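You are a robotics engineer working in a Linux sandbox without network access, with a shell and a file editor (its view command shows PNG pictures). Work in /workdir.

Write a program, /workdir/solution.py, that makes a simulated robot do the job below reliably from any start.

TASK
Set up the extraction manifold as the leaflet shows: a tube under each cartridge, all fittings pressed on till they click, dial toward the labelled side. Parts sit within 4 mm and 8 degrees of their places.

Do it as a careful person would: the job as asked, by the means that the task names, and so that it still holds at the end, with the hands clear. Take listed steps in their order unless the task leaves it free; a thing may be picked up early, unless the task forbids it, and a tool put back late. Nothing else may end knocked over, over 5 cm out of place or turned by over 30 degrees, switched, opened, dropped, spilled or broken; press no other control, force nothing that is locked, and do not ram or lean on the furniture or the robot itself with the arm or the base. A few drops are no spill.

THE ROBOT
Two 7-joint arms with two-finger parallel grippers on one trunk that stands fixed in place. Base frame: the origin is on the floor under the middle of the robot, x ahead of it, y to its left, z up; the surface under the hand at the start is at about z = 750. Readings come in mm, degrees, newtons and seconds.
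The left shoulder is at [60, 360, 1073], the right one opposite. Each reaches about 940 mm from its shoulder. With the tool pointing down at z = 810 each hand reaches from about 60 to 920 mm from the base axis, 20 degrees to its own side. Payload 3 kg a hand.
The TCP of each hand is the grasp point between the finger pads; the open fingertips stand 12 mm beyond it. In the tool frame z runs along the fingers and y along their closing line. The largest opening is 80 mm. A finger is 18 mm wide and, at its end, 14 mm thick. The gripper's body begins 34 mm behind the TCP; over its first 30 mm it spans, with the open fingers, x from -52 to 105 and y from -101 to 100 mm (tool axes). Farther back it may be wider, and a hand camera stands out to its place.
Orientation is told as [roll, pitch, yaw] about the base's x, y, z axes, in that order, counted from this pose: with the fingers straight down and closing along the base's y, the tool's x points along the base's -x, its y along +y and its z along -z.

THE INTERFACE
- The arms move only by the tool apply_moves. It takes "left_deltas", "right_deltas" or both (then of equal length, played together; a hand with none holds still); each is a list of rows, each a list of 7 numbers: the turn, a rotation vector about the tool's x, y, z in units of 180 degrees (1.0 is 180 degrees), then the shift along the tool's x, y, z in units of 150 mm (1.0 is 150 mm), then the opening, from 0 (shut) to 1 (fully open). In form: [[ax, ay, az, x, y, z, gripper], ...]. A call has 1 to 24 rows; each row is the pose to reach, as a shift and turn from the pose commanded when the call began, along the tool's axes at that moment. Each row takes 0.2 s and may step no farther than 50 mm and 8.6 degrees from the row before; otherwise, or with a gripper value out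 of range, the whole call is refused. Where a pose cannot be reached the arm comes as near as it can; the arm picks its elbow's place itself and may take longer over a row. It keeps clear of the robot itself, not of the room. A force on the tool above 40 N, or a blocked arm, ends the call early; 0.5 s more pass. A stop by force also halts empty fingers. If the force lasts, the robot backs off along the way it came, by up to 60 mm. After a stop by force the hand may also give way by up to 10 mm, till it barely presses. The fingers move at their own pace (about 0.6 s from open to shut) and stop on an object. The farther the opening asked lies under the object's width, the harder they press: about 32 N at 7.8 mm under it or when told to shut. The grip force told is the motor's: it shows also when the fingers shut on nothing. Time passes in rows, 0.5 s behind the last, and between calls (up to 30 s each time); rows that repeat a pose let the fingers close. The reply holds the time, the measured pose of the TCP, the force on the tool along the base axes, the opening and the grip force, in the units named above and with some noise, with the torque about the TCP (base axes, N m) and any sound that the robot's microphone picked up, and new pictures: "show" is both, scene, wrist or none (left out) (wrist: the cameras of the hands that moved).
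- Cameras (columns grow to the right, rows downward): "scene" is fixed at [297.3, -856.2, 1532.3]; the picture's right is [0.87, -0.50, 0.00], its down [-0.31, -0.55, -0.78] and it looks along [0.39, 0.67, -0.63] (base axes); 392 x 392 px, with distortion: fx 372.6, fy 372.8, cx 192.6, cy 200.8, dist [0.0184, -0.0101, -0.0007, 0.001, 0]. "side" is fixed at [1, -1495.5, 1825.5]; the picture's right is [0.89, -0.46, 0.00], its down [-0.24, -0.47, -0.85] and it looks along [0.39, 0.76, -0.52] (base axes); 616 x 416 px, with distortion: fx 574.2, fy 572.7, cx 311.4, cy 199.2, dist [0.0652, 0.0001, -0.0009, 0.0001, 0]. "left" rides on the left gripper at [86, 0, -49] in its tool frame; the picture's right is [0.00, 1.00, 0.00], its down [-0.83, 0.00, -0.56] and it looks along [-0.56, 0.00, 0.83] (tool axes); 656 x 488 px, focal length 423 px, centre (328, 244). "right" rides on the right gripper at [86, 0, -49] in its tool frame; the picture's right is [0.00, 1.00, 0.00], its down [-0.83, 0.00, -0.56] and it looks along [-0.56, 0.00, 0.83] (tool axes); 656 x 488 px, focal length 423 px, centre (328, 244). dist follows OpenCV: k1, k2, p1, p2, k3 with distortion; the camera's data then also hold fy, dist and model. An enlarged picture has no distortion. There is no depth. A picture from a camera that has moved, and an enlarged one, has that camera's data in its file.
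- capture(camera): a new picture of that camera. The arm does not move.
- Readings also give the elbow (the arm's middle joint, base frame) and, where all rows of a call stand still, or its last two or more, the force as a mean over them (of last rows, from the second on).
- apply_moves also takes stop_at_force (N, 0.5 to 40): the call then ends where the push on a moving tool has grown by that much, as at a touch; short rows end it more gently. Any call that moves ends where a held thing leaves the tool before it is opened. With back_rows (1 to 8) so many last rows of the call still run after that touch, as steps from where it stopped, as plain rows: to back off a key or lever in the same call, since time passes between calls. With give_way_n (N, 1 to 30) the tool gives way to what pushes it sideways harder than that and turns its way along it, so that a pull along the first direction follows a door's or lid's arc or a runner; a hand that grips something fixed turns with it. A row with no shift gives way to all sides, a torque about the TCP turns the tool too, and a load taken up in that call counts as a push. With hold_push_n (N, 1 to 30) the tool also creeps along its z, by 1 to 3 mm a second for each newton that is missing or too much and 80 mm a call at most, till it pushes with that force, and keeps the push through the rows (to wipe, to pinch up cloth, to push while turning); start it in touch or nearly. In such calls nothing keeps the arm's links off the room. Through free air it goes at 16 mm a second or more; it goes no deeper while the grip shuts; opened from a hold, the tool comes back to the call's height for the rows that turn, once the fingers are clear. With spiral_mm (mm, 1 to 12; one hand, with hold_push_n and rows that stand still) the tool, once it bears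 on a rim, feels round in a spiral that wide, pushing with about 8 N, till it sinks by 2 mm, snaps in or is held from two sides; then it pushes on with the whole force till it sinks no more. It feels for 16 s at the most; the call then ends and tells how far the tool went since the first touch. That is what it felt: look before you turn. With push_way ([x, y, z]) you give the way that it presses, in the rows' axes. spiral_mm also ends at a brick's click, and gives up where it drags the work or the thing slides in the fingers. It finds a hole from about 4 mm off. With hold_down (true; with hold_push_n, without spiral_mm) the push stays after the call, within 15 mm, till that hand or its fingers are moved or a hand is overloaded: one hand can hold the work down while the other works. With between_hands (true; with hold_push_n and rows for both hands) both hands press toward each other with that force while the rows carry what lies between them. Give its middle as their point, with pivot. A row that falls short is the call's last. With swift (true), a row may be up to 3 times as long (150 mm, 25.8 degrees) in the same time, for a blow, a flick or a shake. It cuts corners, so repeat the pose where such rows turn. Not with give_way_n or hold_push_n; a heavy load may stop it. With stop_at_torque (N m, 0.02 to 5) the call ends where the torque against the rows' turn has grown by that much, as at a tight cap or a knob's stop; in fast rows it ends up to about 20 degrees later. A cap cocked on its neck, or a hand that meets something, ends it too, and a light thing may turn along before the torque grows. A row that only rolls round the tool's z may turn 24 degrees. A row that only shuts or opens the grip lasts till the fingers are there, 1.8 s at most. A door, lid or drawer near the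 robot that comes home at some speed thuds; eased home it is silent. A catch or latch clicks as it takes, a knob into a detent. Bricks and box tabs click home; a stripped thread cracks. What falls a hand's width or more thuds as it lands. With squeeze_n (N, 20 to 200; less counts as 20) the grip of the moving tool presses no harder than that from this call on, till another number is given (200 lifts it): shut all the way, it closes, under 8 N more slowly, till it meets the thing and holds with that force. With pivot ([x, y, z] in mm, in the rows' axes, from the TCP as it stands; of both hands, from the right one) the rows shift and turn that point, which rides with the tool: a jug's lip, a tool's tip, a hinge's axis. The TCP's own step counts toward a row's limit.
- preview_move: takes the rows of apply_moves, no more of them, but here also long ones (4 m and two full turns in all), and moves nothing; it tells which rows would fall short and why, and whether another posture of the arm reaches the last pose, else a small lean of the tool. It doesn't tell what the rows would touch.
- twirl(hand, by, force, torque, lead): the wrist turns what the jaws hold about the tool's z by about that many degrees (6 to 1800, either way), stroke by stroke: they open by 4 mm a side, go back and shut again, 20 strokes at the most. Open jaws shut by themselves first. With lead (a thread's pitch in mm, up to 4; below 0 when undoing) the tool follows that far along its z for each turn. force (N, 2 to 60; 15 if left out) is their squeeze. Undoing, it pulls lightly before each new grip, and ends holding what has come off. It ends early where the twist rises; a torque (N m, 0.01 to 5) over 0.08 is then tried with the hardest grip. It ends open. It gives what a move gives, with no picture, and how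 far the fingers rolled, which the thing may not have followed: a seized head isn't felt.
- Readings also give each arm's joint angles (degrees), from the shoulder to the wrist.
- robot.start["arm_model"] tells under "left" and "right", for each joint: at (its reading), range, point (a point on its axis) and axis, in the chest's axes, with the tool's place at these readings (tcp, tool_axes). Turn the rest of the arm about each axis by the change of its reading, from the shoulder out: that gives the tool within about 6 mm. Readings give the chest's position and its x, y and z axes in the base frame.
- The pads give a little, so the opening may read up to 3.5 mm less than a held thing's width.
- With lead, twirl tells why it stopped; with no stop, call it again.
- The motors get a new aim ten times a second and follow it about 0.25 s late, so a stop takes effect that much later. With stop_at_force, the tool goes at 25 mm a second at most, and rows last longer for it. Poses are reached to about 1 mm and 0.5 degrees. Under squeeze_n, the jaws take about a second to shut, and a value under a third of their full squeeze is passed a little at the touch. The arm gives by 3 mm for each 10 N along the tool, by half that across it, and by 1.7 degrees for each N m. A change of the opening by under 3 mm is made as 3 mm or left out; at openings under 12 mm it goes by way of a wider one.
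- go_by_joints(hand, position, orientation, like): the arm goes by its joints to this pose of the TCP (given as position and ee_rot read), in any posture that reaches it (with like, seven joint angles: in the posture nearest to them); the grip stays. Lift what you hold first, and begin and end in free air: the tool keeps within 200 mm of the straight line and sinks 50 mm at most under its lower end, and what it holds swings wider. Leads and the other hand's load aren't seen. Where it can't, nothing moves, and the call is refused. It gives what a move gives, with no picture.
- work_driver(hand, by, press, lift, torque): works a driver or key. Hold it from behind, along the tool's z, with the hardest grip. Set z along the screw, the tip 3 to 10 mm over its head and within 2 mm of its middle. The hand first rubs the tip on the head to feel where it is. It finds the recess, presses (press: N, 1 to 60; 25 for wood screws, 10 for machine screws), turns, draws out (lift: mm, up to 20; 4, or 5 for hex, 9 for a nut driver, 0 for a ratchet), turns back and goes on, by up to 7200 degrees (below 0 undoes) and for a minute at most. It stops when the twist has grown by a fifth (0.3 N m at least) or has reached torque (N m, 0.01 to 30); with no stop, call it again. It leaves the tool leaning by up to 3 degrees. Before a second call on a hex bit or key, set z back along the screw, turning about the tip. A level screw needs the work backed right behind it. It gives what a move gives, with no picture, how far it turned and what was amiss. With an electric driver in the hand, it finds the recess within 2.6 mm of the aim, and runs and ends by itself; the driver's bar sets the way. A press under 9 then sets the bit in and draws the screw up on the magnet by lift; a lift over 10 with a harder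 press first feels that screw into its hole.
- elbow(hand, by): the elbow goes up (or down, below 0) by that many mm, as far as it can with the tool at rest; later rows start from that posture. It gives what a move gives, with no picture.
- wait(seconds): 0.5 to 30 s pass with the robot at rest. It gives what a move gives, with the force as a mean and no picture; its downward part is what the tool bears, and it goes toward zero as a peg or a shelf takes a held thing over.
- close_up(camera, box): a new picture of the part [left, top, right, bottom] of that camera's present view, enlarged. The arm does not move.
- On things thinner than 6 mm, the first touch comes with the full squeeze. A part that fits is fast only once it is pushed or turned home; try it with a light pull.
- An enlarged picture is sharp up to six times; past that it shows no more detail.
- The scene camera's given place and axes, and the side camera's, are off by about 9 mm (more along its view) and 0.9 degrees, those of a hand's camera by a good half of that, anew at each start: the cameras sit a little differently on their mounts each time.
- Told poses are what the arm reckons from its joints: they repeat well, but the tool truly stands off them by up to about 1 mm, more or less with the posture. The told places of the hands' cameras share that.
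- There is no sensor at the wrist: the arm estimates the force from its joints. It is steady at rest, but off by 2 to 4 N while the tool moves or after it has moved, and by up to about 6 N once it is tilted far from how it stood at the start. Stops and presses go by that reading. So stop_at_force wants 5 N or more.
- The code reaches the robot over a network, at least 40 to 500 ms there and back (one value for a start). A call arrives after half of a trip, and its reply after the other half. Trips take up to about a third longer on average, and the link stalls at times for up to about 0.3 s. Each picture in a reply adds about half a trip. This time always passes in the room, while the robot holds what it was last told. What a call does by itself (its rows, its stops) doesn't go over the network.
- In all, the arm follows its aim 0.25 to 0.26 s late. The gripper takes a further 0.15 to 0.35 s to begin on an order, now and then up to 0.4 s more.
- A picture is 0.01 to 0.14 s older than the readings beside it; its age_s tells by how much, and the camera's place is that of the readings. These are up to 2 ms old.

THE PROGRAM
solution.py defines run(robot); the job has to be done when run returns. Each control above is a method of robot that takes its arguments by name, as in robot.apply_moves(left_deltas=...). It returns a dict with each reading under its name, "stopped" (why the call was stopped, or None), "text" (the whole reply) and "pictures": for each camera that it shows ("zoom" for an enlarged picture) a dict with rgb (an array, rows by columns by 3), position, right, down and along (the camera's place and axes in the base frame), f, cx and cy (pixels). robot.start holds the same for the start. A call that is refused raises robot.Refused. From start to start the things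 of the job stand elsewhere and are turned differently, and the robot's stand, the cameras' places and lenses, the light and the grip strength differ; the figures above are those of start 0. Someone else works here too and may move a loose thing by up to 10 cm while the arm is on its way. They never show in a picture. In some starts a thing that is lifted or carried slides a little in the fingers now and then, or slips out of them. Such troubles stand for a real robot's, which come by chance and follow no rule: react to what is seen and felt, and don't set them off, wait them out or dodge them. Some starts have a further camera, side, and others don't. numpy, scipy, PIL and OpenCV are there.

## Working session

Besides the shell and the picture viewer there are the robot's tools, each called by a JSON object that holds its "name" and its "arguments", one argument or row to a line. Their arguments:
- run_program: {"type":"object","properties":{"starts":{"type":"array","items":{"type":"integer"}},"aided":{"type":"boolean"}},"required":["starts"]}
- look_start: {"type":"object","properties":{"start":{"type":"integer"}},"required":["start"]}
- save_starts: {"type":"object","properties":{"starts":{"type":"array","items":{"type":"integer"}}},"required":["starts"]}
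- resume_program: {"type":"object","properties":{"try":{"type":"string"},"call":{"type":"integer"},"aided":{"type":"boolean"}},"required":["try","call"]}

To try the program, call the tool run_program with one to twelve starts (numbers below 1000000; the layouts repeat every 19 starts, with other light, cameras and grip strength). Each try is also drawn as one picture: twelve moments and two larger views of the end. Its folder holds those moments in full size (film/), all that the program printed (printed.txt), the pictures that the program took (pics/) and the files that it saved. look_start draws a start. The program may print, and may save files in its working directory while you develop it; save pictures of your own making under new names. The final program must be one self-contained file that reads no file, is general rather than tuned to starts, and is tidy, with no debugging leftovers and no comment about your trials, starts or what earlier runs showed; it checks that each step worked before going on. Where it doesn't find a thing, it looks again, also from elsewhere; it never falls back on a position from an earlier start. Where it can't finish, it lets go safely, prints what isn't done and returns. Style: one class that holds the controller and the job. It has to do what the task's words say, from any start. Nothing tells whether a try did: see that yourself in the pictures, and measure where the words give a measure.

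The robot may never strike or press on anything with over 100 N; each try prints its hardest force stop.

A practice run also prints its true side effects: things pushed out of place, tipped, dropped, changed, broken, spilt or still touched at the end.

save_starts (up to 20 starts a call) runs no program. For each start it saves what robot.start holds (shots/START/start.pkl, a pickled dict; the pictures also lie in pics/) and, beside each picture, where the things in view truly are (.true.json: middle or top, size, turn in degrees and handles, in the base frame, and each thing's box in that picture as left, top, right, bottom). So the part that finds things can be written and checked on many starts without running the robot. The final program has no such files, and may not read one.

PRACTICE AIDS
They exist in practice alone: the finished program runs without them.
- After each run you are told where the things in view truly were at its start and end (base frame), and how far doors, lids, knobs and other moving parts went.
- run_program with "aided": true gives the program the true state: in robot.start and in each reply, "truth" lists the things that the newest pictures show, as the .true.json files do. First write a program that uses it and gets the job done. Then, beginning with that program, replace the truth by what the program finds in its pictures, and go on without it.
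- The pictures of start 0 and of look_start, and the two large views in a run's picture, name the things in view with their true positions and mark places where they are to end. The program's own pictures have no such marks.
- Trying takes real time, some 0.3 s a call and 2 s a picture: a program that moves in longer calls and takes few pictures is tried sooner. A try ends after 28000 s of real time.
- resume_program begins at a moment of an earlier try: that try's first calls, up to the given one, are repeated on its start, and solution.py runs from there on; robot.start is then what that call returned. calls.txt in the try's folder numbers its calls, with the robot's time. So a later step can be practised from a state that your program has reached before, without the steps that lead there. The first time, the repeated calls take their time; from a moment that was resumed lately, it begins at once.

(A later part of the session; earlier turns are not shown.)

```bash
cd /workdir; cat src/d_class.py
```

```text
# ---------------------------------------------------------------- the job

# Where the cameras look from and at, left hand and right hand together.
OVERVIEWS = ((((380, 150, 1170), (600, 150)), ((380, -420, 1170), (620, -420))),
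             (((520, 400, 1110), (590, 130)), ((520, -190, 1110), (600, -450))),
             (((560, 110, 1130), (600, 110)), ((560, -310, 1130), (600, -310))),
             (((520, -60, 1110), (590, 160)), ((500, -600, 1110), (590, -330))),
             (((400, 90, 1000), (540, 90)), ((390, -280, 1000), (560, -280))))
PARKING = {'left': frame(250, 660, 1100) @ DOWN, 'right': frame(250, -680, 1100) @ DOWN}

MOST_MOVES, MOST_SETBACKS = 40, 7  # for one step
SWING_ROOM = 140  # how far over the tallest thing the TCP stays in a long swing by the joints
EDGE = -140  # where the bench ends in front of the rack
REACH = 738  # how far from its shoulder a hand can hold the gauge, clear of the cartridges

NEEDED = {'tube': 5, 'cartridge': 5, 'stopcock': 5, 'plug': 1, 'gauge': 1}
STANDING = {'rack': [frame(z=BENCH, yaw=yaw) for yaw in range(-30, 31, 3)],
            'tank': [frame(z=BENCH, yaw=yaw) for yaw in range(-45, 46, 3)],
            'lid': [frame(z=BENCH + 4, yaw=yaw) for yaw in range(0, 360, 6)],
            'carrier': [frame(z=BENCH + 4, yaw=yaw) for yaw in range(-90, 90, 10)]}
LYING = {'stopcock': [frame(z=6, pitch=90) @ frame(yaw=spin) for spin in (102, -102)],
         'cartridge': [frame(z=7.25, pitch=87.55)], 'plug': [frame(z=6, pitch=90)], 'tube': [frame(z=8, pitch=90)],
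         'gauge': [frame(z=9, pitch=90) @ frame(yaw=spin) for spin in (0, 180)]}

# How far a fit may shift a thing (x, y, z) and turn it (about x, y, z), and the shares of its edges that it must meet.
UPRIGHT = np.array([20, 20, 0.2, 0.05, 0.05, 10])
SEATED = np.array([2, 2, 1.5, 1, 1, 20])
LOOSE = np.array([10, 10, 1, 3, 3, 20])
FLAT = np.array([10, 10, 0.2, 1.5, 1.5, 20])
IN_JAWS = np.array([0.4, 0.3, 1.5, 0.5, 2, 3])
SLID = np.array([5, 0.3, 5, 0.5, 15, 10])
NEAR_MOUTH = np.array([2, 2, 0.5, 0.05, 0.05, 0.3])
OFF_MOUTH = np.array([4, 4, 2, 0.05, 0.05, 0.3])
LABEL_BELOW = np.array([2, 0.1, 0.1, 0.05, 0.05, 0.3])
IN_ROW = np.array([0.05, 2, 3, 0.3, 0.05, 0.05])
ASKEW = np.array([10, 10, 6, 8, 8, 15])
FAINT, SEEN, CLEAR, SURE, FIRM = 0.2, 0.3, 0.42, 0.48, 0.62

# The leaflet's steps: what goes on or into what, its seat there, and how far under the mouth that seat lies.
# A number stands for the thing that was placed in that step.
STEPS = [('carrier', 'tank', frame(z=8), 114),
         *(('tube', 'carrier', frame(y=y, z=4), 59) for y in PLACES[:5]),
         ('lid', 'tank', frame(z=113), 9),
         *(('stopcock', 'lid', frame(y=y, z=20), 8) for y in PLACES[:5]),
         ('plug', 'lid', frame(y=PLACES[5], z=20), 8),
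         *(('cartridge', step, frame(z=29), 8) for step in range(7, 12)),
         ('gauge', 'lid', frame(37, z=21), 10)]
FITTINGS = ('stopcock', 'plug', 'cartridge', 'gauge')
RACK_DEPTH = {'stopcock': 8, 'plug': 8, 'cartridge': 29.5, 'tube': 40, 'gauge': 10}


def kind_of(name):
    return name.rstrip(' 0123456789')


class ManifoldJob:
    """Drives the robot, keeps track of where things are, and builds up the manifold."""

    def __init__(self, robot):
        self.robot, self.state = robot, robot.start
        self.arms = {hand: self.read_arm(robot.start['arm_model'][hand]) for hand in HANDS}
        self.opening = dict.fromkeys(HANDS, 80.0)
        self.mount = dict.fromkeys(HANDS, frame())
        self.white = {}
        self.things = {}  # name: (what holds it, its pose there)
        self.placed = {}  # step: name
        self.working = 'right'
        self.surveys = 0
        self.spent = []  # tool poses that are better not tried again
        self.doubted = []  # poses at which a close look showed nothing
        self.attempt = self.taken_at = self.in_trouble = self.clicked = None

    # ---- what is where

    def read_arm(self, model):
        chest, tool = frame(*self.state['chest position']), frame(*model['tcp'])
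        chest[:3, :3], tool[:3, :3] = (Rotation.from_matrix(np.transpose(axes)).as_matrix()
                                       for axes in (self.state['chest axes'], model['tool_axes']))
        low, high = np.transpose(model['range']) + [[4], [-4]]
        low[3] = 45  # an elbow any straighter gains no reach
        point = np.array(model['point'])
        shoulder, other_shoulder = carry(chest, [point[0], point[0] * (1, -1, 1)])[:, :2]
        return SimpleNamespace(chest=chest, tool=tool, point=point, axis=unit(np.array(model['axis'])), at=np.array(model['at']),
                               low=low, high=high, shoulder=shoulder, other_shoulder=other_shoulder)

    def joints(self, hand):
        return np.array(self.state[hand + '_joint angles'], float)

    def pose(self, name):
        if name is None:
            return frame()
        if name in HANDS:
            return frame(*self.state[name + '_position'], *self.state[name + '_ee_rot'][::-1]) @ DOWN
        holder, pose = self.things[name]
        return self.pose(holder) @ pose

    def note(self, name, pose, holder=None):
        self.things[name] = holder, inv(self.pose(holder)) @ pose

    def base(self, name):
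        """The lowest thing of the stack that a thing is part of."""
        holder = self.things[name][0]
        return self.base(holder) if holder in self.things else name

    def shift(self, name, pose):
        """Notes that a thing has moved, and its whole stack with it."""
        base = self.base(name)
        self.note(base, pose @ inv(self.pose(name)) @ self.pose(base))

    def next_step(self):
        """The number of the first step that isn't done, and that step with its host's name."""
        number = min(set(range(len(STEPS))) - set(self.placed))
        kind, host, seat, depth = STEPS[number]
        return number, (kind, self.placed.get(host, host), seat, depth)

    def held_by(self, holder):
        return [name for name, (other, _) in self.things.items() if other == holder]

    def shapes(self, without=()):
        return [solid for name in self.things if name not in without
                for solid in moved(self.pose(name), SHAPES[kind_of(name)])]

    def obstacles(self, without=()):
        keep_out = moved(self.pose('rack') if 'rack' in self.things else frame(500, z=BENCH), KEEP_OUT)
        return stack(self.shapes([*without, *self.held_by(self.working)]) + keep_out)

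    # ---- moving

    def after(self, reply):
        """Takes in the reply to a move; tells why it stopped, if it did."""
        self.state = reply
        if 'left the tool' in (reply['stopped'] or ''):
            raise RuntimeError('a thing has slipped out of the jaws')
        return reply['stopped']

    def play(self, paths, **options):
        """Takes each hand through its tool poses; tells why it stopped, if it did."""
        starts = {hand: self.pose(hand) for hand in paths}
        length = max(map(len, paths.values()))
        for first in range(0, length, 24):
            rows = {}
            for hand, path in paths.items():
                part = [path[min(k, len(path) - 1)] for k in range(first, min(first + 24, length))]
                steps = [untwist(inv(starts[hand]) @ pose) for pose in part]
                rows[hand + '_deltas'] = [np.r_[step[3:] / 180, step[:3] / 150, self.opening[hand] / 80].tolist()
                                          for step in steps]
                starts[hand] = part[-1]
            if self.after(self.robot.apply_moves(**rows, **options)):
                break
        return self.state['stopped']

    def move(self, hand, goal, pace=30, **options):
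        return self.play({hand: glide([self.pose(hand), goal], pace, 6)}, **options)

    def set_jaws(self, hand, opening):
        self.opening[hand] = opening
        self.play({hand: [self.pose(hand)]})
        return self.state[hand + '_opening']

    def swing(self, hand, posture, halvings=3):
        """Goes to a posture by the joints, in shorter legs where that is refused; tells why it stopped, if it did."""
        goal = chain(self.arms[hand], posture[None])[2][0]
        yaw, pitch, roll = Rotation.from_matrix((goal @ DOWN)[:3, :3]).as_euler('ZYX', degrees=True)
        try:
            return self.after(self.robot.go_by_joints(hand=hand, position=goal[:3, 3].tolist(),
                                                      orientation=[roll, pitch, yaw], like=posture.tolist()))
        except self.robot.Refused as refusal:
            halfway = (self.joints(hand) + posture) / 2
            return self.swing(hand, halfway, halvings - 1) or self.swing(hand, posture, halvings - 1) if halvings else str(refusal)

    def body(self, hand):
        """Balls that cover the hand and what it holds, in the tool frame."""
        loads = [cover(moved(self.things[name][1], SHAPES[kind_of(name)]), 12) for name in self.held_by(hand)]
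        return loads + hand_balls(round(max(self.opening[hand], self.state[hand + '_opening'])))

    def column(self, hand, tool, posture, heights):
        """The tool pose taken up to each height, drawn toward the shoulder as far as the reach asks, and its postures."""
        arm, pulls = self.arms[hand], (0, 15, 30, 50, 80, 120, -40, -80)
        inward = unit(arm.shoulder - tool[:2, 3])
        tools = np.array([frame(*inward * np.clip(pull, -rise, rise), rise) @ tool
                          for rise in np.maximum(0, heights - tool[2, 3]) for pull in pulls])
        joints, reached = nearest_postures(arm, tools, [posture] * len(tools))
        reached = reached.reshape(len(heights), len(pulls))
        chosen = np.maximum.accumulate((reached.argmax(1) + len(pulls) * np.arange(len(heights))) * reached.any(1))
        return tools[chosen], joints[chosen]

    def way(self, hand, start, goal, posture, lowest, margin):
        """Tool poses up from the start, across, and down to the goal, as low as is clear; the postures at the corners across."""
        def clear(corners):
            places, axes, tools = chain(arm, filled_in(arm, corners))
            return all(room_at(*each, body, solids, margin) >= margin for each in zip(tools, places, axes))

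        arm, body, solids = self.arms[hand], self.body(hand), self.obstacles()
        heights = np.arange(min(start[2, 3], goal[2, 3]), 1230, 15)
        ups, firsts = self.column(hand, start, self.joints(hand), heights)
        downs, lasts = self.column(hand, goal, posture, heights)
        for k in np.flatnonzero(heights >= lowest):
            corners = straight_legs(arm, firsts[k], lasts[k]) if self.held_by(hand) else np.array([firsts[k], lasts[k]])
            if clear(corners):
                break
        if self.held_by(hand):
            self.keep_from_edge(arm, corners, firsts[:k + 1], lasts[:k + 1], clear)
        across = chain(arm, filled_in(arm, corners))[2]
        up = [start, *ups[ups[:, 2, 3] < across[0, 2, 3] + 3][:k + 1]]
        down = [goal, *downs[downs[:, 2, 3] < across[-1, 2, 3] + 3][:k + 1]]
        return up, [up[-1], *across[1:-1], down[-1]], down[::-1], corners

    def keep_from_edge(self, arm, corners, firsts, lasts, clear):
        """Moves the corners of a load's way down and in, so that the load would not bounce off the bench if it fell."""
        def risk(postures):
            x, _, z = carry(inv(self.pose('rack')), chain(arm, postures)[2][:, :3, 3]).T
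            return np.where(x < 10, z / np.maximum(x - EDGE, 20), np.inf)

        shifts = np.array([frame(x, 0, z) for x in range(0, 100, 30) for z in range(-150, 31, 15)])
        for k in [*range(1, len(corners) - 1), 0, len(corners) - 1] * 2:
            if 0 < k < len(corners) - 1:
                tools = shifts @ chain(arm, corners[k:k + 1])[2]
                options, reached = nearest_postures(arm, tools, [corners[k]] * len(tools))
                options = options[reached]
            else:
                options = lasts if k else firsts
            risks = risk(np.vstack([options, corners[k]]))
            for option in np.argsort(risks)[:(risks < risks[-1] - 0.05).sum() * np.isfinite(risks[-1])]:
                if clear(np.vstack([corners[:k][-1:], options[option], corners[k + 1:k + 2]])):
                    corners[k] = options[option]
                    break

    def travel(self, hand, goal, lift=0):
        """Goes straight up by `lift`, then over everything to the goal; by the joints where the forearm has to twist.

        A load is carried low, straight and gently. An empty hand goes by its joints in one long swing, high up.
        """
        (posture,), _ = postures(self.arms[hand], goal[None])
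        tops = [pose[2, 3] + np.abs(pose[2, :3]) @ half for *_, pose, half in self.shapes()]
        pace, high = (0.6, 0) if self.held_by(hand) else (1, min(max(tops, default=np.inf) + SWING_ROOM, 1200))
        for by_joints in (False, True):
            now = self.pose(hand)
            up, across, down, corners = self.way(hand, raised(now, lift), goal, posture, by_joints * high, 24 if by_joints else 18)
            rise = (glide([now, up[0]], 30, 6) if lift else []) + glide(up, 60 * pace, 12)
            if by_joints:
                stop = self.play({hand: rise}, swift=True)
                for corner in corners[1:]:
                    stop = stop or self.swing(hand, corner)
                stop = stop or self.play({hand: glide([self.pose(hand), *down[1:]], 60 * pace, 12)}, swift=True)
            elif np.all(np.ptp(corners[:, [2, 4]], axis=0) < (25, 35)):
                rows = rise + [up[-1]] + glide(across, 80 * pace ** 1.5, 16 * pace) + [down[0]] + glide(down, 45, 12)
                stop, lift = self.play({hand: rows}, swift=True), 0
            else:
                continue
            if stop:
                raise RuntimeError(f'the {hand} arm was stopped on its way: {stop}')
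            if np.all(np.less(gap(self.pose(hand), goal), (8, 3))):
                return
        raise RuntimeError(f'the {hand} arm does not get there')

    def park(self, hand):
        if gap(self.pose(hand), PARKING[hand])[0] > 20:
            self.travel(hand, PARKING[hand])

    # ---- seeing

    def look(self, hand, points=None):
        """A picture from the hand's camera; with points, enlarged to the part that holds them."""
        if points is None:
            picture = self.robot.capture(camera=hand)['pictures'][hand]
        else:
            whole = SimpleNamespace(pose=self.pose(hand) @ CAMERA @ self.mount[hand], focal=422.9, centre=SIZE / 2)
            pixels = np.clip(project(whole, points), 0, SIZE)
            half = SIZE / 2 * np.clip(((np.ptp(pixels, axis=0) + 44) / SIZE).max(), 1 / 6, 1)
            middle = np.clip((pixels.min(0) + pixels.max(0)) / 2, half, SIZE - half)
            picture = self.robot.close_up(camera=hand, box=np.r_[middle - half, middle + half].tolist())['pictures']['zoom']
        told = frame(*picture['position'])
        told[:3, :3] = Rotation.from_matrix(np.c_[picture['right'], picture['down'], picture['along']]).as_matrix()
        rgb = np.ascontiguousarray(picture['rgb'])
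        white = self.white.setdefault(hand, np.median(rgb.reshape(-1, 3), 0) + 1)
        return SimpleNamespace(rgb=rgb, image=balanced(rgb, white), told=told, pose=told @ self.mount[hand],
                               focal=picture['f'], centre=np.array([picture['cx'], picture['cy']]) - 0.5,
                               hand=moved(self.pose(hand), hand_shape(self.state[hand + '_opening'])))

    def overview(self):
        """Both hands go round the bench, by another way each time; gives each one's views."""
        views, aside = {hand: [] for hand in HANDS}, (0, (0, 50, 20), (-30, -50, 20))[self.surveys % 3]
        for stations in OVERVIEWS[:-1] if self.placed else OVERVIEWS:
            self.play({hand: glide([self.pose(hand), looking(np.add(eye, aside), (*target, BENCH))], 90, 20)
                       for hand, (eye, target) in zip(HANDS, stations)}, swift=True)
            for hand in HANDS:
                views[hand].append(self.look(hand))
        return views
```

```bash
cd /workdir; cat src/e_find.py src/f_plan.py
```

```text
    def refit(self, name, views, slack, least=CLEAR, reaches=(4, 2, 1.2, 1.2)):
        """Fits a known thing anew, in doubt also from a little aside; tells whether it was seen."""
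        kind, known, others = kind_of(name), self.pose(name), self.shapes([name])
        pose, score = best_fit(kind, spun(kind, known), views, others, slack, reaches)
        if score < SURE:
            aside = [frame(*way * 0.8 * reaches[0]) @ known for way in np.vstack([np.eye(2), -np.eye(2)])]
            other, better = best_fit(kind, aside, views, others, slack, reaches)
            pose, score = (other, better) if better > score + 0.05 else (pose, score)
        if score >= least:
            self.note(name, raised(pose, known[2, 3] - pose[2, 3]) if upright(known) else pose, self.things[name][0])
        return score >= least

    def add(self, kind, pose, holder=None):
        names = (f'{kind} {number}' for number in itertools.count(1))
        name = next(name for name in names if name not in self.things) if kind in NEEDED else kind
        self.note(name, pose, holder)
        return name

    def forget(self, name):
        for other in self.held_by(name):
            self.forget(other)
        self.placed = {step: other for step, other in self.placed.items() if other != name}
        del self.things[name]

    def missing(self, kind):
        return sum(kind_of(name) == kind for name in self.things) < NEEDED.get(kind, 1)

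    def within_work(self, pose):
        """Whether a place is on the part of the bench that the job takes up."""
        if 'rack' not in self.things:
            return 250 < pose[0, 3] < 1000 and abs(pose[1, 3]) < 800
        x, y, _ = carry(inv(self.pose('rack')), pose[:3, 3])
        return -220 < x < 215 and -850 < y < 420

    def accounted_for(self, view, pixel, colour):
        """Whether a known thing, or the hand, shows that colour there."""
        solids = stack(view.hand + self.shapes())
        rays = at_height(view, pixel + 3 * np.array([[0, 0], [1, 0], [-1, 0], [0, 1], [0, -1]]), BENCH)
        met, _ = cast(solids, view.pose[:3, 3], rays)
        return (solids.colour[met[met >= 0]] == colour).any()

    def sightings(self, kind, views, stances, slack, shelf=None):
        """Yields fits of a shape to the patches of its colour, the likeliest first; with a shelf, to those on it."""
        marks, colour, guesses = (stances @ SHAPES[kind][0][2])[:, :3, 3], SHAPES[kind][0][0], []
        for view in views:
            for pixel, area in spots(view, NAMES[colour]):
                poses = stances.copy()
                poses[:, :3, 3] += at_height(view, pixel, marks[:, 2:]) - marks
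                mark = poses[0] @ SHAPES[kind][0][2]
                if self.within_work(mark) and (not shelf or (np.abs(inv(shelf[2]) @ mark[:, 3])[:2] < shelf[3][:2] + 12).all()):
                    share = area / mark_areas(kind, poses, view)
                    alike = likeness(kind, poses, view) * (share > 0.25) * (share < 1.5)
                    guesses.append((alike.max(), view, pixel, poses[np.argsort(-alike)[:18 if kind == 'carrier' else 4]]))
        for alike, view, pixel, poses in sorted(guesses, key=lambda guess: -guess[0]):
            if alike > 0.25 and not self.accounted_for(view, pixel, colour):
                pose, score = best_fit(kind, poses, [view], self.shapes(), slack, (7, 5, 3, 2))
                if score > 0.8 * SEEN:
                    yield *best_fit(kind, twins(kind, pose, 180), views, self.shapes(), slack, (5, 3, 1.5)), None

    def in_rack(self, kind, views):
        """Yields fits to what stands in the rack's free holes."""
        for seat in self.free_holes(kind, 360) if 'rack' in self.things else ():
            poses = np.array([self.pose('rack') @ seat @ frame(yaw=spin) for spin in range(0, 360, 360 if kind in ROUND else 45)])
            if max(likeness(kind, poses, view).max() for view in views) > 0.15:
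                yield *best_fit(kind, poses, views, self.shapes(), SEATED, (3, 2)), 'rack'

    def lying(self, kind, views):
        """Yields fits to what lies on the bench, has fallen on the rack or the lid, or is propped on something."""
        shelves = [solid for name, part in (('rack', slice(3)), ('lid', slice(1, 2))) if name in self.things
                   for solid in moved(self.pose(name), SHAPES[name][part])]
        props = [frame(pitch=-22), frame(z=0.37 * GRIP[kind][3], pitch=22)]
        searches = [(None, [frame()], LOOSE, 3 + 3 * NEEDED[kind]), *((shelf, [frame()], ASKEW, 4) for shelf in shelves),
                    (None, props, ASKEW, 6)]
        for shelf, slopes, slack, most in searches:
            level = shelf[2][2, 3] + shelf[3][2] if shelf else BENCH
            stances = np.array([frame(z=level, yaw=yaw) @ slope @ stance
                                for yaw in range(0, 360, 15) for slope in slopes for stance in LYING[kind]])
            yield from itertools.islice(self.sightings(kind, views, stances, slack, shelf), most)

    def trust(self, pose):
        """A fit counts less where close looks have shown nothing."""
        return 0.8 ** sum(gap(pose, other)[0] < 40 for other in self.doubted)

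    def find(self, kind, fits):
        """Adds things of a kind until none is missing: clear fits at once, fair ones if none is better."""
        def take(pose, score, holder, least):
            vacant = room_around(pose @ SHAPES[kind][0][2], np.zeros((1, 4)), self.obstacles(), 2) > 0
            if score >= least and self.missing(kind) and vacant:
                self.add(kind, pose, holder)

        fair = []
        for pose, score, holder in fits if self.missing(kind) else ():
            fair.append((pose, score * self.trust(pose), holder))
            take(*fair[-1], SURE)
            if not self.missing(kind):
                break
        for each in sorted(fair, key=lambda each: -each[1]):
            take(*each, SEEN)

    def find_standing(self, kind, views, stances):
        found = self.sightings('filled rack' if kind == 'rack' else kind, views, np.array(stances), UPRIGHT)
        self.find(kind, itertools.islice(found, 6))

    def find_stack(self, views):
        """Finds the tank anew, where it was or where a label shows; the topmost big thing in it tells which is right."""
        top = [name for name in ('tank', 'carrier', 'lid') if name in self.things and self.base(name) == 'tank'][-1]
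        best, places = (self.pose(top), SEEN), [self.pose('tank')]
        known, self.things = self.things, {name: self.things[name] for name in self.things if self.base(name) != 'tank'}
        places += [each[0] for each in itertools.islice(self.sightings('tank', views, np.array(STANDING['tank']), UPRIGHT), 3)]
        self.things = known
        for place in places:
            self.note('tank', place)
            found = fit(top, self.pose(top), views, self.shapes([top]), UPRIGHT, (7, 4, 2, 1.2, 1.2))
            best = max(best, found, key=lambda each: each[1])
        self.shift(top, best[0])

    def find_at_seat(self, views):
        """Looks whether the next step's thing is at its seat already: home, or else to be taken again."""
        number, (kind, host, seat, depth) = self.next_step()
        goal = self.pose(host) @ seat
        leans = [frame(z=depth - 1, pitch=pitch, roll=roll) for pitch, roll in itertools.product((0, -15, 15), repeat=2)]
        pose, score = best_fit(kind, goal @ np.array([frame(), *leans]), views, self.shapes(), ASKEW, (7, 5, 3, 1.5))
        if score >= CLEAR and upright(pose):
            if gap(pose, goal)[0] < 5 and (kind not in FITTINGS or self.clicked == number):
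                self.placed[number] = self.add(kind, goal, host)
            elif score * self.trust(pose) >= CLEAR and max(likeness(kind, pose[None], view)[0] for view in views) > 0.25:
                self.add(kind, pose)

    def find_all(self, views):
        """Looks for each thing where it was last, and for what is missing everywhere."""
        if 'rack' in self.things:
            self.refit('rack', views, UPRIGHT, SEEN, (18, 10, 5, 2, 1.2))
        if 'tank' in self.things:
            self.find_stack(views)
        for name in self.held_by(None) + self.held_by('rack'):
            if name not in ('rack', 'tank') and not self.refit(name, views, SEATED if upright(self.pose(name)) else LOOSE):
                self.forget(name)
        if 'tank' in self.things and self.missing(self.next_step()[1][0]):
            self.find_at_seat(views)
        for kind, stances in STANDING.items():
            self.find_standing(kind, views, stances)
        for kind in NEEDED:
            self.find(kind, itertools.chain(self.in_rack(kind, views), self.lying(kind, views)))


    # ---- planning

    def feasible(self, hand, tools, costs, openings, solids, lift, ways=0):
        """Yields those tool poses that the open hand can come to, go their way from and rise from, the likeliest first.

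        Each comes as its index, its cost, and that cost with the want of room round the hand added.
        """
        arm, openings, ways = self.arms[hand], np.broadcast_to(openings, len(tools)), np.broadcast_to(ways, (len(tools), 3))
        joints, reached = postures(arm, tools)
        failures = sum(norm((tools - spent)[:, :3] * [40, 40, 40, 1], axis=(1, 2)) < 15 for spent in self.spent)
        reached, costs = reached & (failures < 2), costs + 1.5 * failures
        for nearby in (tools @ frame(z=-60), raised(tools, lift + 15)):
            if reached.any():
                reached[reached] = nearest_postures(arm, nearby[reached], joints[reached])[1]
        costs, (places, axes, _) = np.where(reached, costs + strain(arm, joints), np.inf), chain(arm, joints)
        for k in np.argsort(costs)[:np.isfinite(costs).sum()]:
            room, back = 9, -tools[k, :3, 2]
            for shift in (0 * back, 20 * back, 60 * back, (0, 0, 15), (0, 0, lift + 15), ways[k])[:5 + ways[k].any()]:
                if room >= 2.5:
                    room = room_at(frame(*shift) @ tools[k], places[k] + shift, axes[k], hand_balls(openings[k]), solids, room)
            if room >= 2.5:
                yield k, costs[k], costs[k] + ((9 - room) / 6.5) ** 2

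    def grips(self, hand, name, start, to_stand, lift):
        """The grips by which the hand can take a thing at `start`, or the one that it has, with their costs."""
        kind, (holder, held), usable = kind_of(name), self.things[name], {}
        if holder in HANDS:  # to be stood up, its tip must be in the camera's sight
            fit_for_it = holder == hand and not (to_stand and held[0, 2] > 0.5)
            return [(grip(inv(held), self.state[hand + '_opening'] + 1, 0), 0)] if fit_for_it else []
        ways = standing_grips(kind) if upright(start) else lying_grips(kind, start, to_stand)
        solids, body = self.obstacles([name]), cover(SHAPES[kind], 6, -1)
        found = self.feasible(hand, np.array([start @ way.take for way in ways]), np.array([way.cost for way in ways]),
                              [way.opening for way in ways], solids, lift)
        for k, _, cost in sorted(found, key=lambda each: each[2]):
            swing = untwist(ways[k].take @ inv(ways[k].held))  # as the jaws shut
            if norm(swing) < 1 or all(room_around(start @ twist(swing * share), body, solids, 2) > 1.5 for share in (0.5, 1)):
                alike = ways[k].held[2] if kind in ROUND else ways[k].held  # a round thing can be turned as need be
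                usable.setdefault((alike.round(2) + 0).tobytes(), (ways[k], cost + 0.2 * (hand != self.working)))
        return list(usable.values())

    def transfer(self, name, start, host, seats, depth, costs=0, act=None, ways=0):
        """The best hand and grip that take a thing from `start` to one of the seats on the host, if any do."""
        solids, best = self.obstacles([name]), None
        goals, costs = self.pose(host) @ np.array(seats), np.broadcast_to(costs, len(seats))
        ways = np.broadcast_to(ways, (len(seats), 3))
        lift = RACK_DEPTH.get(kind_of(name), 10) if self.things[name][0] == 'rack' else 10
        play = PLAY + 8 * ((kind_of(name), host) == ('cartridge', 'rack') and depth > 0)  # it leans, and its flange might catch
        for hand in HANDS:
            usable = self.grips(hand, name, start, upright(goals[0]), lift)
            pairs = list(itertools.product(usable[:1000 // len(goals) + 3], range(len(goals))))
            if not pairs:
                continue
            found = self.feasible(hand, np.array([goals[goal] @ way.held for (way, _), goal in pairs]),
                                  np.array([cost + costs[goal] for (_, cost), goal in pairs]),
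                                  [round(way.width) + play for (way, _), _ in pairs], solids, depth,
                                  [ways[goal] for _, goal in pairs])
            for tried, (k, least, cost) in enumerate(found):
                if best and least + tried / 100 >= best.cost:
                    break
                (way, _), goal = pairs[k]
                eye = (raised(goals[goal] @ way.held, depth + 4) @ CAMERA)[:3, 3]
                watched = carry(goals[goal], [(0, 0, depth + height) for height in (4, 14, 24)])
                cost += 2 * np.mean(cast(solids, eye, watched)[1] < norm(watched - eye, axis=1) - 8)
                if not best or cost < best.cost:
                    best = SimpleNamespace(name=name, hand=hand, grip=way, host=host, seat=seats[goal],
                                           depth=depth, lift=lift, cost=cost, act=act or self.put, way=ways[goal])
        return best

    def to_seat(self, name, start, step):
        """The move that does a step of the leaflet."""
        kind, host, seat, depth = step
        spins = range(0, 360, 15 if kind in ROUND else 360)
        if upright(start) and kind_of(name) == kind:
            return self.transfer(name, start, host, [seat @ frame(yaw=spin) for spin in spins], depth)

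    def free_holes(self, kind, step=15):
        taken = [self.things[other][1][:2, 3] for other in self.held_by('rack')]
        return np.array([seat @ frame(yaw=spin) for seat in RACK_SEATS.get(kind, ()) for spin in range(0, 360, step)
                         if all(norm(seat[:2, 3] - place) > 12 for place in taken)]).reshape(-1, 4, 4)

    def to_rack(self, name, start, _):
        """The move that stands a thing in a free hole of the rack, as near to the tank as may be."""
        holder, now = self.things[name]
        seats = self.free_holes(kind_of(name))
        seats = seats[seats[:, 1, 3] < (now[1, 3] - 20 if holder == 'rack' else np.inf)]
        if len(seats):
            return self.transfer(name, start, 'rack', seats, RACK_DEPTH[kind_of(name)], seats[:, 1, 3] / 100)

    def cost_among(self, things, name, start, step):
        """What a step would cost if these were the things."""
        known, self.things = self.things, things
        move, self.things = self.to_seat(name, start, step), known
        return move.cost if move else np.inf

    def turned(self, name, start, step, things=None):
        """The move that turns a thing in its hole, all or part of the way, so that it can be taken as the step needs it."""
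        kind, rack = kind_of(name), self.pose('rack')
        if self.things[name][0] != 'rack' or kind in ROUND:
            return None
        hole = min(RACK_SEATS[kind], key=lambda seat: gap(rack @ seat, start)[0])
        seats = [hole @ frame(yaw=spin) for spin in range(0, 360, 30)]
        costs = [self.cost_among(things or self.things, name, rack @ seat, step) for seat in seats]
        holds = [{(hand, way.held.tobytes()) for hand in HANDS for way, _ in self.grips(hand, name, rack @ seat, True, 10)}
                 for seat in seats]
        for _ in range(2):
            costs = [min([cost] + [later + 10 for later, theirs in zip(costs, holds) if mine & theirs])
                     for cost, mine in zip(costs, holds)]
        move = self.transfer(name, start, 'rack', seats, RACK_DEPTH[kind], costs)
        return move if move and gap(rack @ move.seat, start)[1] > 10 else None

    def to_bench(self, name, start, _):
        """The move that lays a lying thing down elsewhere, where it can be taken for standing up."""
        kind, solids, rack = kind_of(name), self.obstacles([name]), self.pose('rack')
        if self.things[name][0] in HANDS:
            start = self.taken_at @ self.things[name][1]
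        if upright(start) or kind not in LYING:
            return None
        flat = min((frame(yaw=heading(start[:3, 2])) @ stance for stance in LYING[kind]), key=lambda pose: gap(pose, start)[1])
        if kind != 'gauge':
            flat = flat @ frame(yaw=heading((inv(flat) @ start)[:3, 0]))
        flat[:2, 3] -= (flat @ SHAPES[kind][0][2])[:2, 3]
        body, way = cover(SHAPES[kind], 10, -1), lying_grips(kind, raised(flat, BENCH), True)[0]
        spots = (frame(-80, y, 0, yaw) @ flat for y in range(-270, 300, 45) for yaw in range(0, 360, 30))
        seats = np.array([seat for seat in spots if room_around(rack @ seat, body, solids, 25) >= 25]).reshape(-1, 4, 4)
        holes, costs = self.free_holes(kind), np.full(len(seats), np.inf)
        for hand in HANDS if len(seats) and len(holes) else ():
            standing = self.feasible(hand, rack @ holes @ way.held, holes[:, 1, 3] / 200, way.opening, solids, 10)
            for _, _, later in itertools.islice(standing, 1):
                for k, _, cost in self.feasible(hand, rack @ seats @ way.take, np.abs(seats[:, 1, 3]) / 500, way.opening, solids, 10):
                    costs[k] = min(costs[k], cost + later)
        if np.isfinite(costs).any():
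            return self.transfer(name, start, 'rack', seats[np.isfinite(costs)], 0, costs[np.isfinite(costs)])

    def swept(self, name, start, _):
        """The move that pushes a lying thing toward the open, with a tube or a cartridge for a stick."""
        def cramped(point):
            room = room_around(frame(*point[:2], BENCH + 6), np.array([[0, 0, 0, -1e-6]]), solids, 60)
            return 60 - room + max(0, carry(inv(rack), point)[0] + 60)

        sticks = [other for other in self.held_by(self.working) or self.held_by('rack') if kind_of(other) in STICKS]
        if upright(start) or not sticks or self.things[name][0]:
            return None
        solids, rack, pushes = self.obstacles([name]), self.pose('rack'), []
        shaft = np.array([[0, 0, height, 8.0] for height in range(12, 80, 6)])
        now = cramped(carry(start, (0, 0, GRIP[kind_of(name)][3] / 2)))
        for begin, way, outcome in strokes(kind_of(name), start):
            room = min(room_around(frame(*way * share) @ begin, shaft, solids, 6) for share in np.linspace(0, 1, 7))
            if room >= 2 and cramped(outcome) < now - 4:
                pushes.append((cramped(outcome) / 8 - room / 4, begin, way))
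        pushes = [(cost, inv(rack) @ begin @ frame(yaw=spin), way)
                  for cost, begin, way in sorted(pushes, key=lambda push: push[0])[:8] for spin in range(0, 360, 30)]
        for stick in sorted(sticks, key=lambda other: (STICKS.index(kind_of(other)), -self.pose(other)[1, 3])) if pushes else ():
            costs, seats, ways = zip(*pushes)
            move = self.transfer(stick, self.pose(stick), 'rack', seats, 0, costs, functools.partial(self.sweep, name), ways)
            if move:
                return move

    def near_tank(self):
        """Where the tank is to stand: as it does, or just so much nearer that the gauge's socket is within reach."""
        socket = carry(self.pose('tank'), (37, 0, 0))[:2]
        inward = min((arm.shoulder - socket for arm in self.arms.values()), key=norm)
        return frame(*unit(inward) * max(0, norm(inward) - REACH)) @ self.pose('tank')

    def choose(self, names, step):
        """The best move for one of these things: the step itself, a stop on the way, or clearing a neighbour away."""
        lying = [name for name in self.held_by(None) if not upright(self.pose(name))]
        nearby = [name for name in lying if name not in names
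                  and any(gap(self.pose(name), self.pose(other))[0] < 200 for other in names if other in lying)]
        for these, how in ((names, self.to_seat), (names, self.to_rack), (names, self.turned), (names, self.to_bench),
                           (names, self.swept), (nearby, self.to_rack), (nearby, self.to_bench)):
            for name in these:
                move = how(name, self.pose(name), step)
                if move:
                    return move

    def make_room(self, step):
        """Before the tank is built on: the move that clears away what lies beside it, or that draws it nearer."""
        place = self.near_tank()
        walls = stack(moved(place, SHAPES['tank']))
        move = self.choose([name for name in self.held_by(None) if not upright(self.pose(name))
                            and room_around(self.pose(name), cover(SHAPES[kind_of(name)], 10, -1), walls, 65) < 65], step)
        if not move and gap(place, self.pose('tank'))[0] > 5:
            return self.transfer('tank', self.pose('tank'), 'rack', [inv(self.pose('rack')) @ place], 0, act=self.draw)
        return move

    def gauge_turned(self):
        """Before the lid is in the way: the move that turns the gauge, if it couldn't be taken beside the whole manifold."""
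        for name in (name for name in self.held_by('rack') if kind_of(name) == 'gauge'):
            later = {other: self.things[other] for other in ('rack', 'tank', name)}
            for number, (kind, host, seat, _) in enumerate(STEPS[:-1]):
                later[f'{kind} {number}' if kind in NEEDED else kind] = host if host in STANDING else f'stopcock {host}', seat
            if self.cost_among(later, name, self.pose(name), STEPS[-1]) > 3:
                return self.turned(name, self.pose(name), STEPS[-1], later)

    def plan(self, step):
        """The next move toward a step. What the hand holds comes first, and one stick is kept while it may be needed."""
        kind, held = step[0], self.held_by(self.working)
        if 'rack' not in self.things or 'tank' not in self.things:
            raise RuntimeError('the rack and the tank are not both to be seen')
        wanted = sorted((name for name in self.held_by(None) + self.held_by('rack') if kind_of(name) == kind),
                        key=lambda name: gap(self.pose(name), self.pose('tank'))[0])
        lying = [name for name in wanted if not upright(self.pose(name))]
        move = self.make_room(step) if kind == 'carrier' else self.gauge_turned() if kind == 'lid' else None
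        if lying and kind in STICKS and len(wanted) - len(lying) + len(held) < 2:
            move = self.choose(lying, step)
        move = move or self.choose(held if kind in map(kind_of, held) else wanted, step)
        if held and not (move and move.name in held):
            move = self.choose(held, step)
        if not move:
            raise RuntimeError(f'no {kind} can be reached' if wanted or held else f'no {kind} is to be seen')
        return move
```

```bash
cd /workdir; cat src/g_work.py
```

```text
    # ---- handling

    def close_look(self, hand, name, more=()):
        return self.look(hand, np.vstack([skin(moved(self.pose(name), SHAPES[kind_of(name)]), 50), *more]))

    def check_tank(self, hand):
        """Only the label and the barb tell where the glass is, and they show best from the front."""
        self.travel(hand, self.pose('tank') @ looking((-190, 70, 190), (-47, 45, 20), 0))
        if not self.refit('tank', [self.close_look(hand, 'tank')], UPRIGHT):
            raise RuntimeError('the tank is not where it was')

    def check_at_rest(self, hand, name):
        """Looks closely where a thing stands or lies."""
        kind, pose = kind_of(name), self.pose(name)
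        if upright(pose):
            seen = self.refit(name, [self.close_look(hand, name)], SEATED if kind in NEEDED else UPRIGHT)
        else:
            poses = twins(kind, pose)
            view = self.close_look(hand, name, [carry(each, [(0, 0, 0), (0, 0, GRIP[kind][3])]) for each in poses])
            for shifts in ([(0, 0)], [(8, 0), (-8, 0), (0, 8), (0, -8)]):  # it may have rolled
                found, score = best_fit(kind, [frame(*shift) @ each for shift in shifts for each in poses], [view],
                                        self.shapes([name]), FLAT, (6, 4, 2, 1.2, 1.2))
                seen = score >= CLEAR
                if seen:
                    self.note(name, found)
                    break
        if not seen:
            self.doubted.append(pose)
            self.forget(name)
            raise RuntimeError(f'the {kind} is not where it should be')

    def check_in_jaws(self, hand, name, view):
        """Looks how a thing sits in the jaws; it may have slid or turned between the pads."""
        kind, tool, others = kind_of(name), self.pose(hand), self.shapes([name])
        pose, score = best_fit(kind, spun(kind, self.pose(name)), [view], others, IN_JAWS, (4, 2, 1.2, 1.2), tool)
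        if score < FIRM:
            slid = [tool @ frame(x, 0, z, pitch=pitch) @ self.things[name][1]
                    for x in (0, -6, 6) for z in (3, -3, 9) for pitch in (0, -15, 15, -30, 30, -45, 45)]
            other, _ = best_fit(kind, slid, [view], others, SLID, (5, 3, 2), tool)
            other, better = best_fit(kind, spun(kind, other), [view], others, SLID, (4, 2, 1.2, 1.2), tool)
            edges, other_edges = (len(outline(kind, each, view, view.hand + others)[0]) for each in (pose, other))
            if better > max(score + 0.1, SURE) and better * other_edges > 0.85 * score * edges:  # not by hiding what doesn't fit
                pose, score = other, better
        if score < SEEN:
            raise RuntimeError(f'the {kind} is not seen in the jaws')
        self.note(name, pose, hand)

    def take(self, move):
        """Takes hold of the thing; tells False, with nothing touched, if it lies otherwise than was thought."""
        name, hand, way = move.name, move.hand, move.grip
        if hand != self.working:
            self.park(self.working)
        self.working, self.opening[hand] = hand, way.opening
        if 'tank' in (name, move.host):
            self.check_tank(hand)
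        planned = self.pose(name) @ way.take
        self.attempt = planned
        self.travel(hand, planned @ frame(z=-60))
        if name != 'tank':
            self.check_at_rest(hand, name)
        tool = self.pose(name) @ way.take
        if np.any(np.greater(gap(tool, planned), (4, 8))):
            return False
        tool = frame(*tool[:2, 3], planned[2, 3], untwist(tool @ inv(planned))[5]) @ frame(*-planned[:3, 3]) @ planned
        if (self.move(hand, tool @ frame(z=-25), 20) or self.move(hand, tool, 8, stop_at_force=10)
                or (inv(tool) @ self.pose(hand))[2, 3] < -3):
            self.move(hand, tool @ frame(z=-60))
            raise RuntimeError(f'the hand met something on its way to the {kind_of(name)}')
        off = untwist(inv(self.pose(hand)) @ self.pose(name) @ way.take)
        if not -4 < self.set_jaws(hand, 0) - way.width < 2.5:
            self.set_jaws(hand, way.opening)
            self.move(hand, tool @ frame(z=-60))
            raise RuntimeError(f'the {kind_of(name)} was missed')
        self.things[name], self.taken_at = (hand, twist(off * [1, 0, 1, 0, 1, 0]) @ inv(way.held)), tool
        return True

    def holding(self, move, seat, height):
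        """The tool pose that holds the thing so high over its seat."""
        return raised(seat, height) @ inv(self.things[move.name][1])

    def aim(self, move):
        """Brings the thing just over the mouth, looking from two heights; gives its seat, or None if the thing has slid."""
        name, hand, host = move.name, move.hand, move.host
        seat, views = self.pose(host) @ move.seat, []
        mouth = frame(*raised(seat, move.depth)[:3, 3])
        self.attempt = self.holding(move, seat, 0)
        if not upright(seat):
            self.travel(hand, self.holding(move, seat, 18), move.lift)
            return seat
        for height in (45 if move.depth and host == 'rack' else 18, 4) if move.depth else (18,):
            if views:
                self.move(hand, self.holding(move, seat, move.depth + height), 15)
            else:
                self.travel(hand, self.holding(move, seat, move.depth + height), move.lift)
            views.append(self.close_look(hand, name, [carry(mouth, list(itertools.product((-15, 15), (-35, 35), [0])))]))
            self.check_in_jaws(hand, name, views[-1])
            if np.any(np.greater(gap(inv(self.things[name][1]), move.grip.held), (4, 5))):
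                return None
            views[-1].hand += moved(self.pose(name), SHAPES[kind_of(name)])
            if move.depth and host != 'carrier':
                slack, least = (LABEL_BELOW, FAINT) if host == 'tank' else (NEAR_MOUTH, SEEN)
                others = self.shapes([name, host])
                pose, score = fit(kind_of(host), self.pose(host), views, others, slack, axes=mouth)
                if score < least and host == 'rack':
                    pose, score = fit(host, self.pose(host), views, others, OFF_MOUTH, (8, 6, 4, 2, 1.2, 1.2), mouth)
                if score >= least:
                    seat = pose @ move.seat
                elif 0 < score < (FAINT / 2 if host in ('tank', 'rack') else SEEN):
                    raise RuntimeError(f'the {kind_of(host)} is not where it was')
        if move.depth and host != 'rack':
            self.shift(host, frame(*(seat - self.pose(host) @ move.seat)[:2, 3]) @ self.pose(host))
        return seat

    def ease(self, hand):
        """Takes back the push that the arm, like a spring, still holds."""
        if self.state[hand + '_ft_force'][2] > 4:
            self.move(hand, raised(self.pose(hand), 0.3 * self.state[hand + '_ft_force'][2]))

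    def insert(self, move, seat):
        """Lowers the thing into its seat; wherever it bears on a rim, it feels round for the way in. Tells if it is home."""
        def height():
            return self.pose(move.name)[2, 3] - seat[2, 3]

        def lower(to, **options):
            self.move(hand, raised(self.pose(hand), to - height()), 8, **options)

        hand = move.hand
        if not move.depth:
            self.move(hand, self.holding(move, seat, 0.7), 8, stop_at_force=8)
            return True
        aim, spirals = move.depth - 4, 0
        self.move(hand, self.holding(move, seat, aim), 5)
        for _ in range(5):
            if height() > aim + 2:
                if spirals == 2:
                    break
                self.ease(hand)
                self.play({hand: [self.pose(hand)] * 4}, hold_push_n=8, spiral_mm=4, push_way=(-self.pose(hand)[2, :3]).tolist())
                self.ease(hand)
                spirals += 1
            if height() > 10:
                lower(3, stop_at_force=12)
            aim = max(height() - 5, -1)
            lower(aim)
            if height() < 4:
                return True
        return False

    def press(self, move, seat):
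        """Pushes a fitting straight home, harder at each go unless it bears on the rim. Tells if it has clicked."""
        for force in (24, 33, 38):
            self.play({move.hand: [self.holding(move, seat, height) for height in np.linspace(move.depth + 2, -18, 24)]},
                      stop_at_force=force)
            if any(sound in self.state.get('heard', '') for sound in ('snap', 'click')):
                self.clicked = self.next_step()[0]
                return True
            if self.pose(move.name)[2, 3] > seat[2, 3] + move.depth - 1.5:
                break
            self.move(move.hand, self.holding(move, seat, move.depth + 2), 8)
        return False

    def let_go(self, hand, name):
        """Opens the jaws, the wider the more room there is, and rises."""
        self.ease(hand)
        tool, solids = self.pose(hand), self.obstacles([name])
        least, *wider = (min(80, round(self.state[hand + '_opening']) + PLAY + more) for more in (1, 5, 9, 13))
        roomy = [opening for opening in wider if all(room_around(raised(tool, height), balls, solids, 3) >= 3
                                                     for height in (0, 15, 30) for balls in hand_balls(opening)[:2])]
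        self.set_jaws(hand, max([least, *roomy]))
        self.move(hand, raised(self.pose(hand), 45), 20)

    def put(self, move):
        """Brings the held thing to its seat and lets go; tells False, still holding it, if it has slid in the jaws."""
        name, hand, seat = move.name, move.hand, self.aim(move)
        if seat is None:
            return False
        if not (self.press if move.host != 'rack' and kind_of(name) in FITTINGS else self.insert)(move, seat):
            self.move(hand, self.holding(move, seat, move.depth + 15))
            raise RuntimeError(f'the {kind_of(name)} does not go in')
        self.things[name] = move.host, move.seat
        self.let_go(hand, name)
        self.check_at_rest(hand, name)
        if move.host == 'tank':  # what sits in the glass shows better where that is
            found, self.things[name] = self.pose(name), (move.host, move.seat)
            self.shift(name, found)
        return True

    def sweep(self, name, move):
        """Pushes a lying thing along the bench with the held stick, and looks where it has got to."""
        hand, seat = move.hand, self.aim(move)
        if seat is None:
            return
        begin, there = self.holding(move, seat, 0), self.pose(name)[:3, 3] + move.way / 2
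        self.spent.append(begin)
        if not self.move(hand, begin, 8, stop_at_force=6):
            self.move(hand, frame(*move.way) @ begin, 8, stop_at_force=6)
            self.move(hand, frame(*unit(move.way) * -4) @ self.pose(hand))
        self.move(hand, raised(self.pose(hand), 45), 20)
        self.forget(name)
        tools = np.array([frame(*there, yaw) @ looking((-90, side, 270), (0, side, 0)) for yaw in range(-90, 91, 30) for side in (75, -75)])
        self.travel(hand, tools[next(self.feasible(hand, tools, np.zeros(len(tools)), 30, self.obstacles(), 10), [0])[0]])
        self.find(kind_of(name), self.lying(kind_of(name), [self.look(hand)]))
        if name not in self.things:
            raise RuntimeError(f'the {kind_of(name)} is out of sight')

    def draw(self, move):
        """Slides the tank along the bench, its front wall lifted a little."""
        hand, start = move.hand, self.pose(move.hand)
        goal = frame(*(self.pose('rack') @ move.seat - self.pose('tank'))[:2, 3]) @ start
        self.play({hand: [raised(start, 3), *glide([raised(start, 3), raised(goal, 3)], 4, 6), goal]})
        self.note('tank', frame(*(self.pose(hand) - start)[:2, 3]) @ inv(self.pose(hand) @ inv(start)) @ self.pose('tank'))
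        self.let_go(hand, 'tank')

    # ---- the whole job

    def survey(self):
        self.opening = dict.fromkeys(HANDS, 80)
        views = self.overview()
        for hand in () if self.surveys else HANDS:
            self.mount[hand] = camera_mount(views[hand])
        self.surveys += 1
        self.find_all([view for pair in zip(*views.values()) for view in pair])
        self.park('left' if self.working == 'right' else 'right')

    def set_down(self, hand, name):
        """Sets a thing down by feel, however it sits in the jaws: a big one where it was taken, a small one in the open."""
        tool, solids = self.taken_at, self.obstacles()
        if kind_of(name) in NEEDED:
            places = list(itertools.product((-45, -65, -85), range(-260, 300, 20)))
            wheel = kind_of(name) == 'gauge' and self.state[hand + '_opening'] < 30
            stance = frame(yaw=90) if wheel else frame(pitch=20)  # so that it rolls along the bench's edge, or falls away from it
            spots = np.array([self.pose('rack') @ frame(x, y, 14) @ stance @ DOWN for x, y in places])
            costs = [-room_around(spot, np.array([[0, 0, -20, -1e-6]]), solids, 70) / 10 - x / 40 for spot, (x, _) in zip(spots, places)]
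            tool = spots[next(self.feasible(hand, spots, np.array(costs), 30, solids, 100), [np.argmin(costs)])[0]]
        self.travel(hand, raised(tool, 110), 15)
        self.move(hand, tool, 8, stop_at_force=6)
        self.forget(name)
        self.let_go(hand, name)

    def free_hand(self):
        """Puts away what the hand holds, in the rack if that can be done."""
        hand = self.working
        for name in self.held_by(hand):
            if self.set_jaws(hand, 0) < 5:
                self.forget(name)
                continue
            move, self.in_trouble = None if self.in_trouble == name else self.to_rack(name, self.pose(name), None), name
            if not (move and self.put(move)):
                self.set_down(hand, name)
        self.in_trouble = None
        if self.surveys:
            self.travel(hand, PARKING[hand], 30)

    def do_step(self):
        """Makes moves until the next step is done."""
        number, step = self.next_step()
        for _ in range(MOST_MOVES):
            move = self.plan(step)
            if (self.held_by(move.hand) or self.take(move)) and move.act(move) and move.host != 'rack':
                self.placed[number] = move.name
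                return
        raise RuntimeError(f'no way was found to bring a {step[0]} to its place')

    def push_down(self, top):
        """Presses on a thing's top with the shut fingertips."""
        tools = np.array([top @ frame(z=27, yaw=spin) @ DOWN for spin in range(0, 360, 90)])
        for hand in sorted(HANDS, key=lambda hand: hand != self.working):
            for k, _, _ in self.feasible(hand, tools, np.zeros(len(tools)), 0, self.obstacles(), 10):
                if hand != self.working:
                    self.park(self.working)
                self.working, self.opening[hand] = hand, 0
                self.travel(hand, tools[k])
                self.move(hand, raised(tools[k], -32), 2, stop_at_force=24)
                self.move(hand, raised(tools[k], 20))
                return

    def inspect(self):
        """Looks the finished row of cartridges over, and presses home any that stands proud of the others."""
        names = [name for _, name in sorted(self.placed.items()) if kind_of(name) == 'cartridge']
        seats = [self.pose('lid') @ frame(y=y, z=49) for y in PLACES[:5]]
        self.travel(self.working, self.pose('lid') @ looking((-160, 14, 215), (0, 14, 85), 0))
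        view = self.look(self.working, np.vstack([carry(seat, [(0, 0, 0), (0, 0, 80)]) for seat in seats]))
        fits = [fit('cartridge', seat, [view], self.shapes([name]), IN_ROW, axes=seat) for name, seat in zip(names, seats)]
        level = np.median([pose[2, 3] for pose, _ in fits])
        for name, (pose, score) in zip(names, fits):
            if score < FAINT / 2:
                self.forget(name)
                raise RuntimeError('a cartridge has come off')
            if pose[2, 3] > level + 1.1:
                self.push_down(pose @ frame(z=GRIP['cartridge'][3]))

    def build(self):
        """Goes through the steps. After a setback it frees the hand and looks the bench over again."""
        setbacks = collections.Counter()
        while len(self.placed) < len(STEPS):
            try:
                self.free_hand()
                self.survey()
                while len(self.placed) < len(STEPS):
                    self.do_step()
                self.inspect()
            except (RuntimeError, self.robot.Refused) as trouble:
                self.report(trouble)
                self.spent += [] if self.attempt is None else [self.attempt]
                self.attempt = None
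                setbacks[len(self.placed)] += 1
                if setbacks[len(self.placed)] > MOST_SETBACKS:
                    return

    def report(self, trouble):
        print(f'Setback: {trouble}.')

    def finish(self):
        """Leaves the hands empty and clear, and tells what isn't done."""
        for _ in range(3):
            try:
                self.free_hand()
                break
            except (RuntimeError, self.robot.Refused) as trouble:
                self.report(trouble)
        left = collections.Counter(kind for step, (kind, *_) in enumerate(STEPS) if step not in self.placed)
        print('Not in place: ' + ', '.join(f'{number} x {kind}' for kind, number in left.items()) if left else 'The manifold is set up.')


def run(robot):
    job = ManifoldJob(robot)
    job.build()
    job.finish()
```

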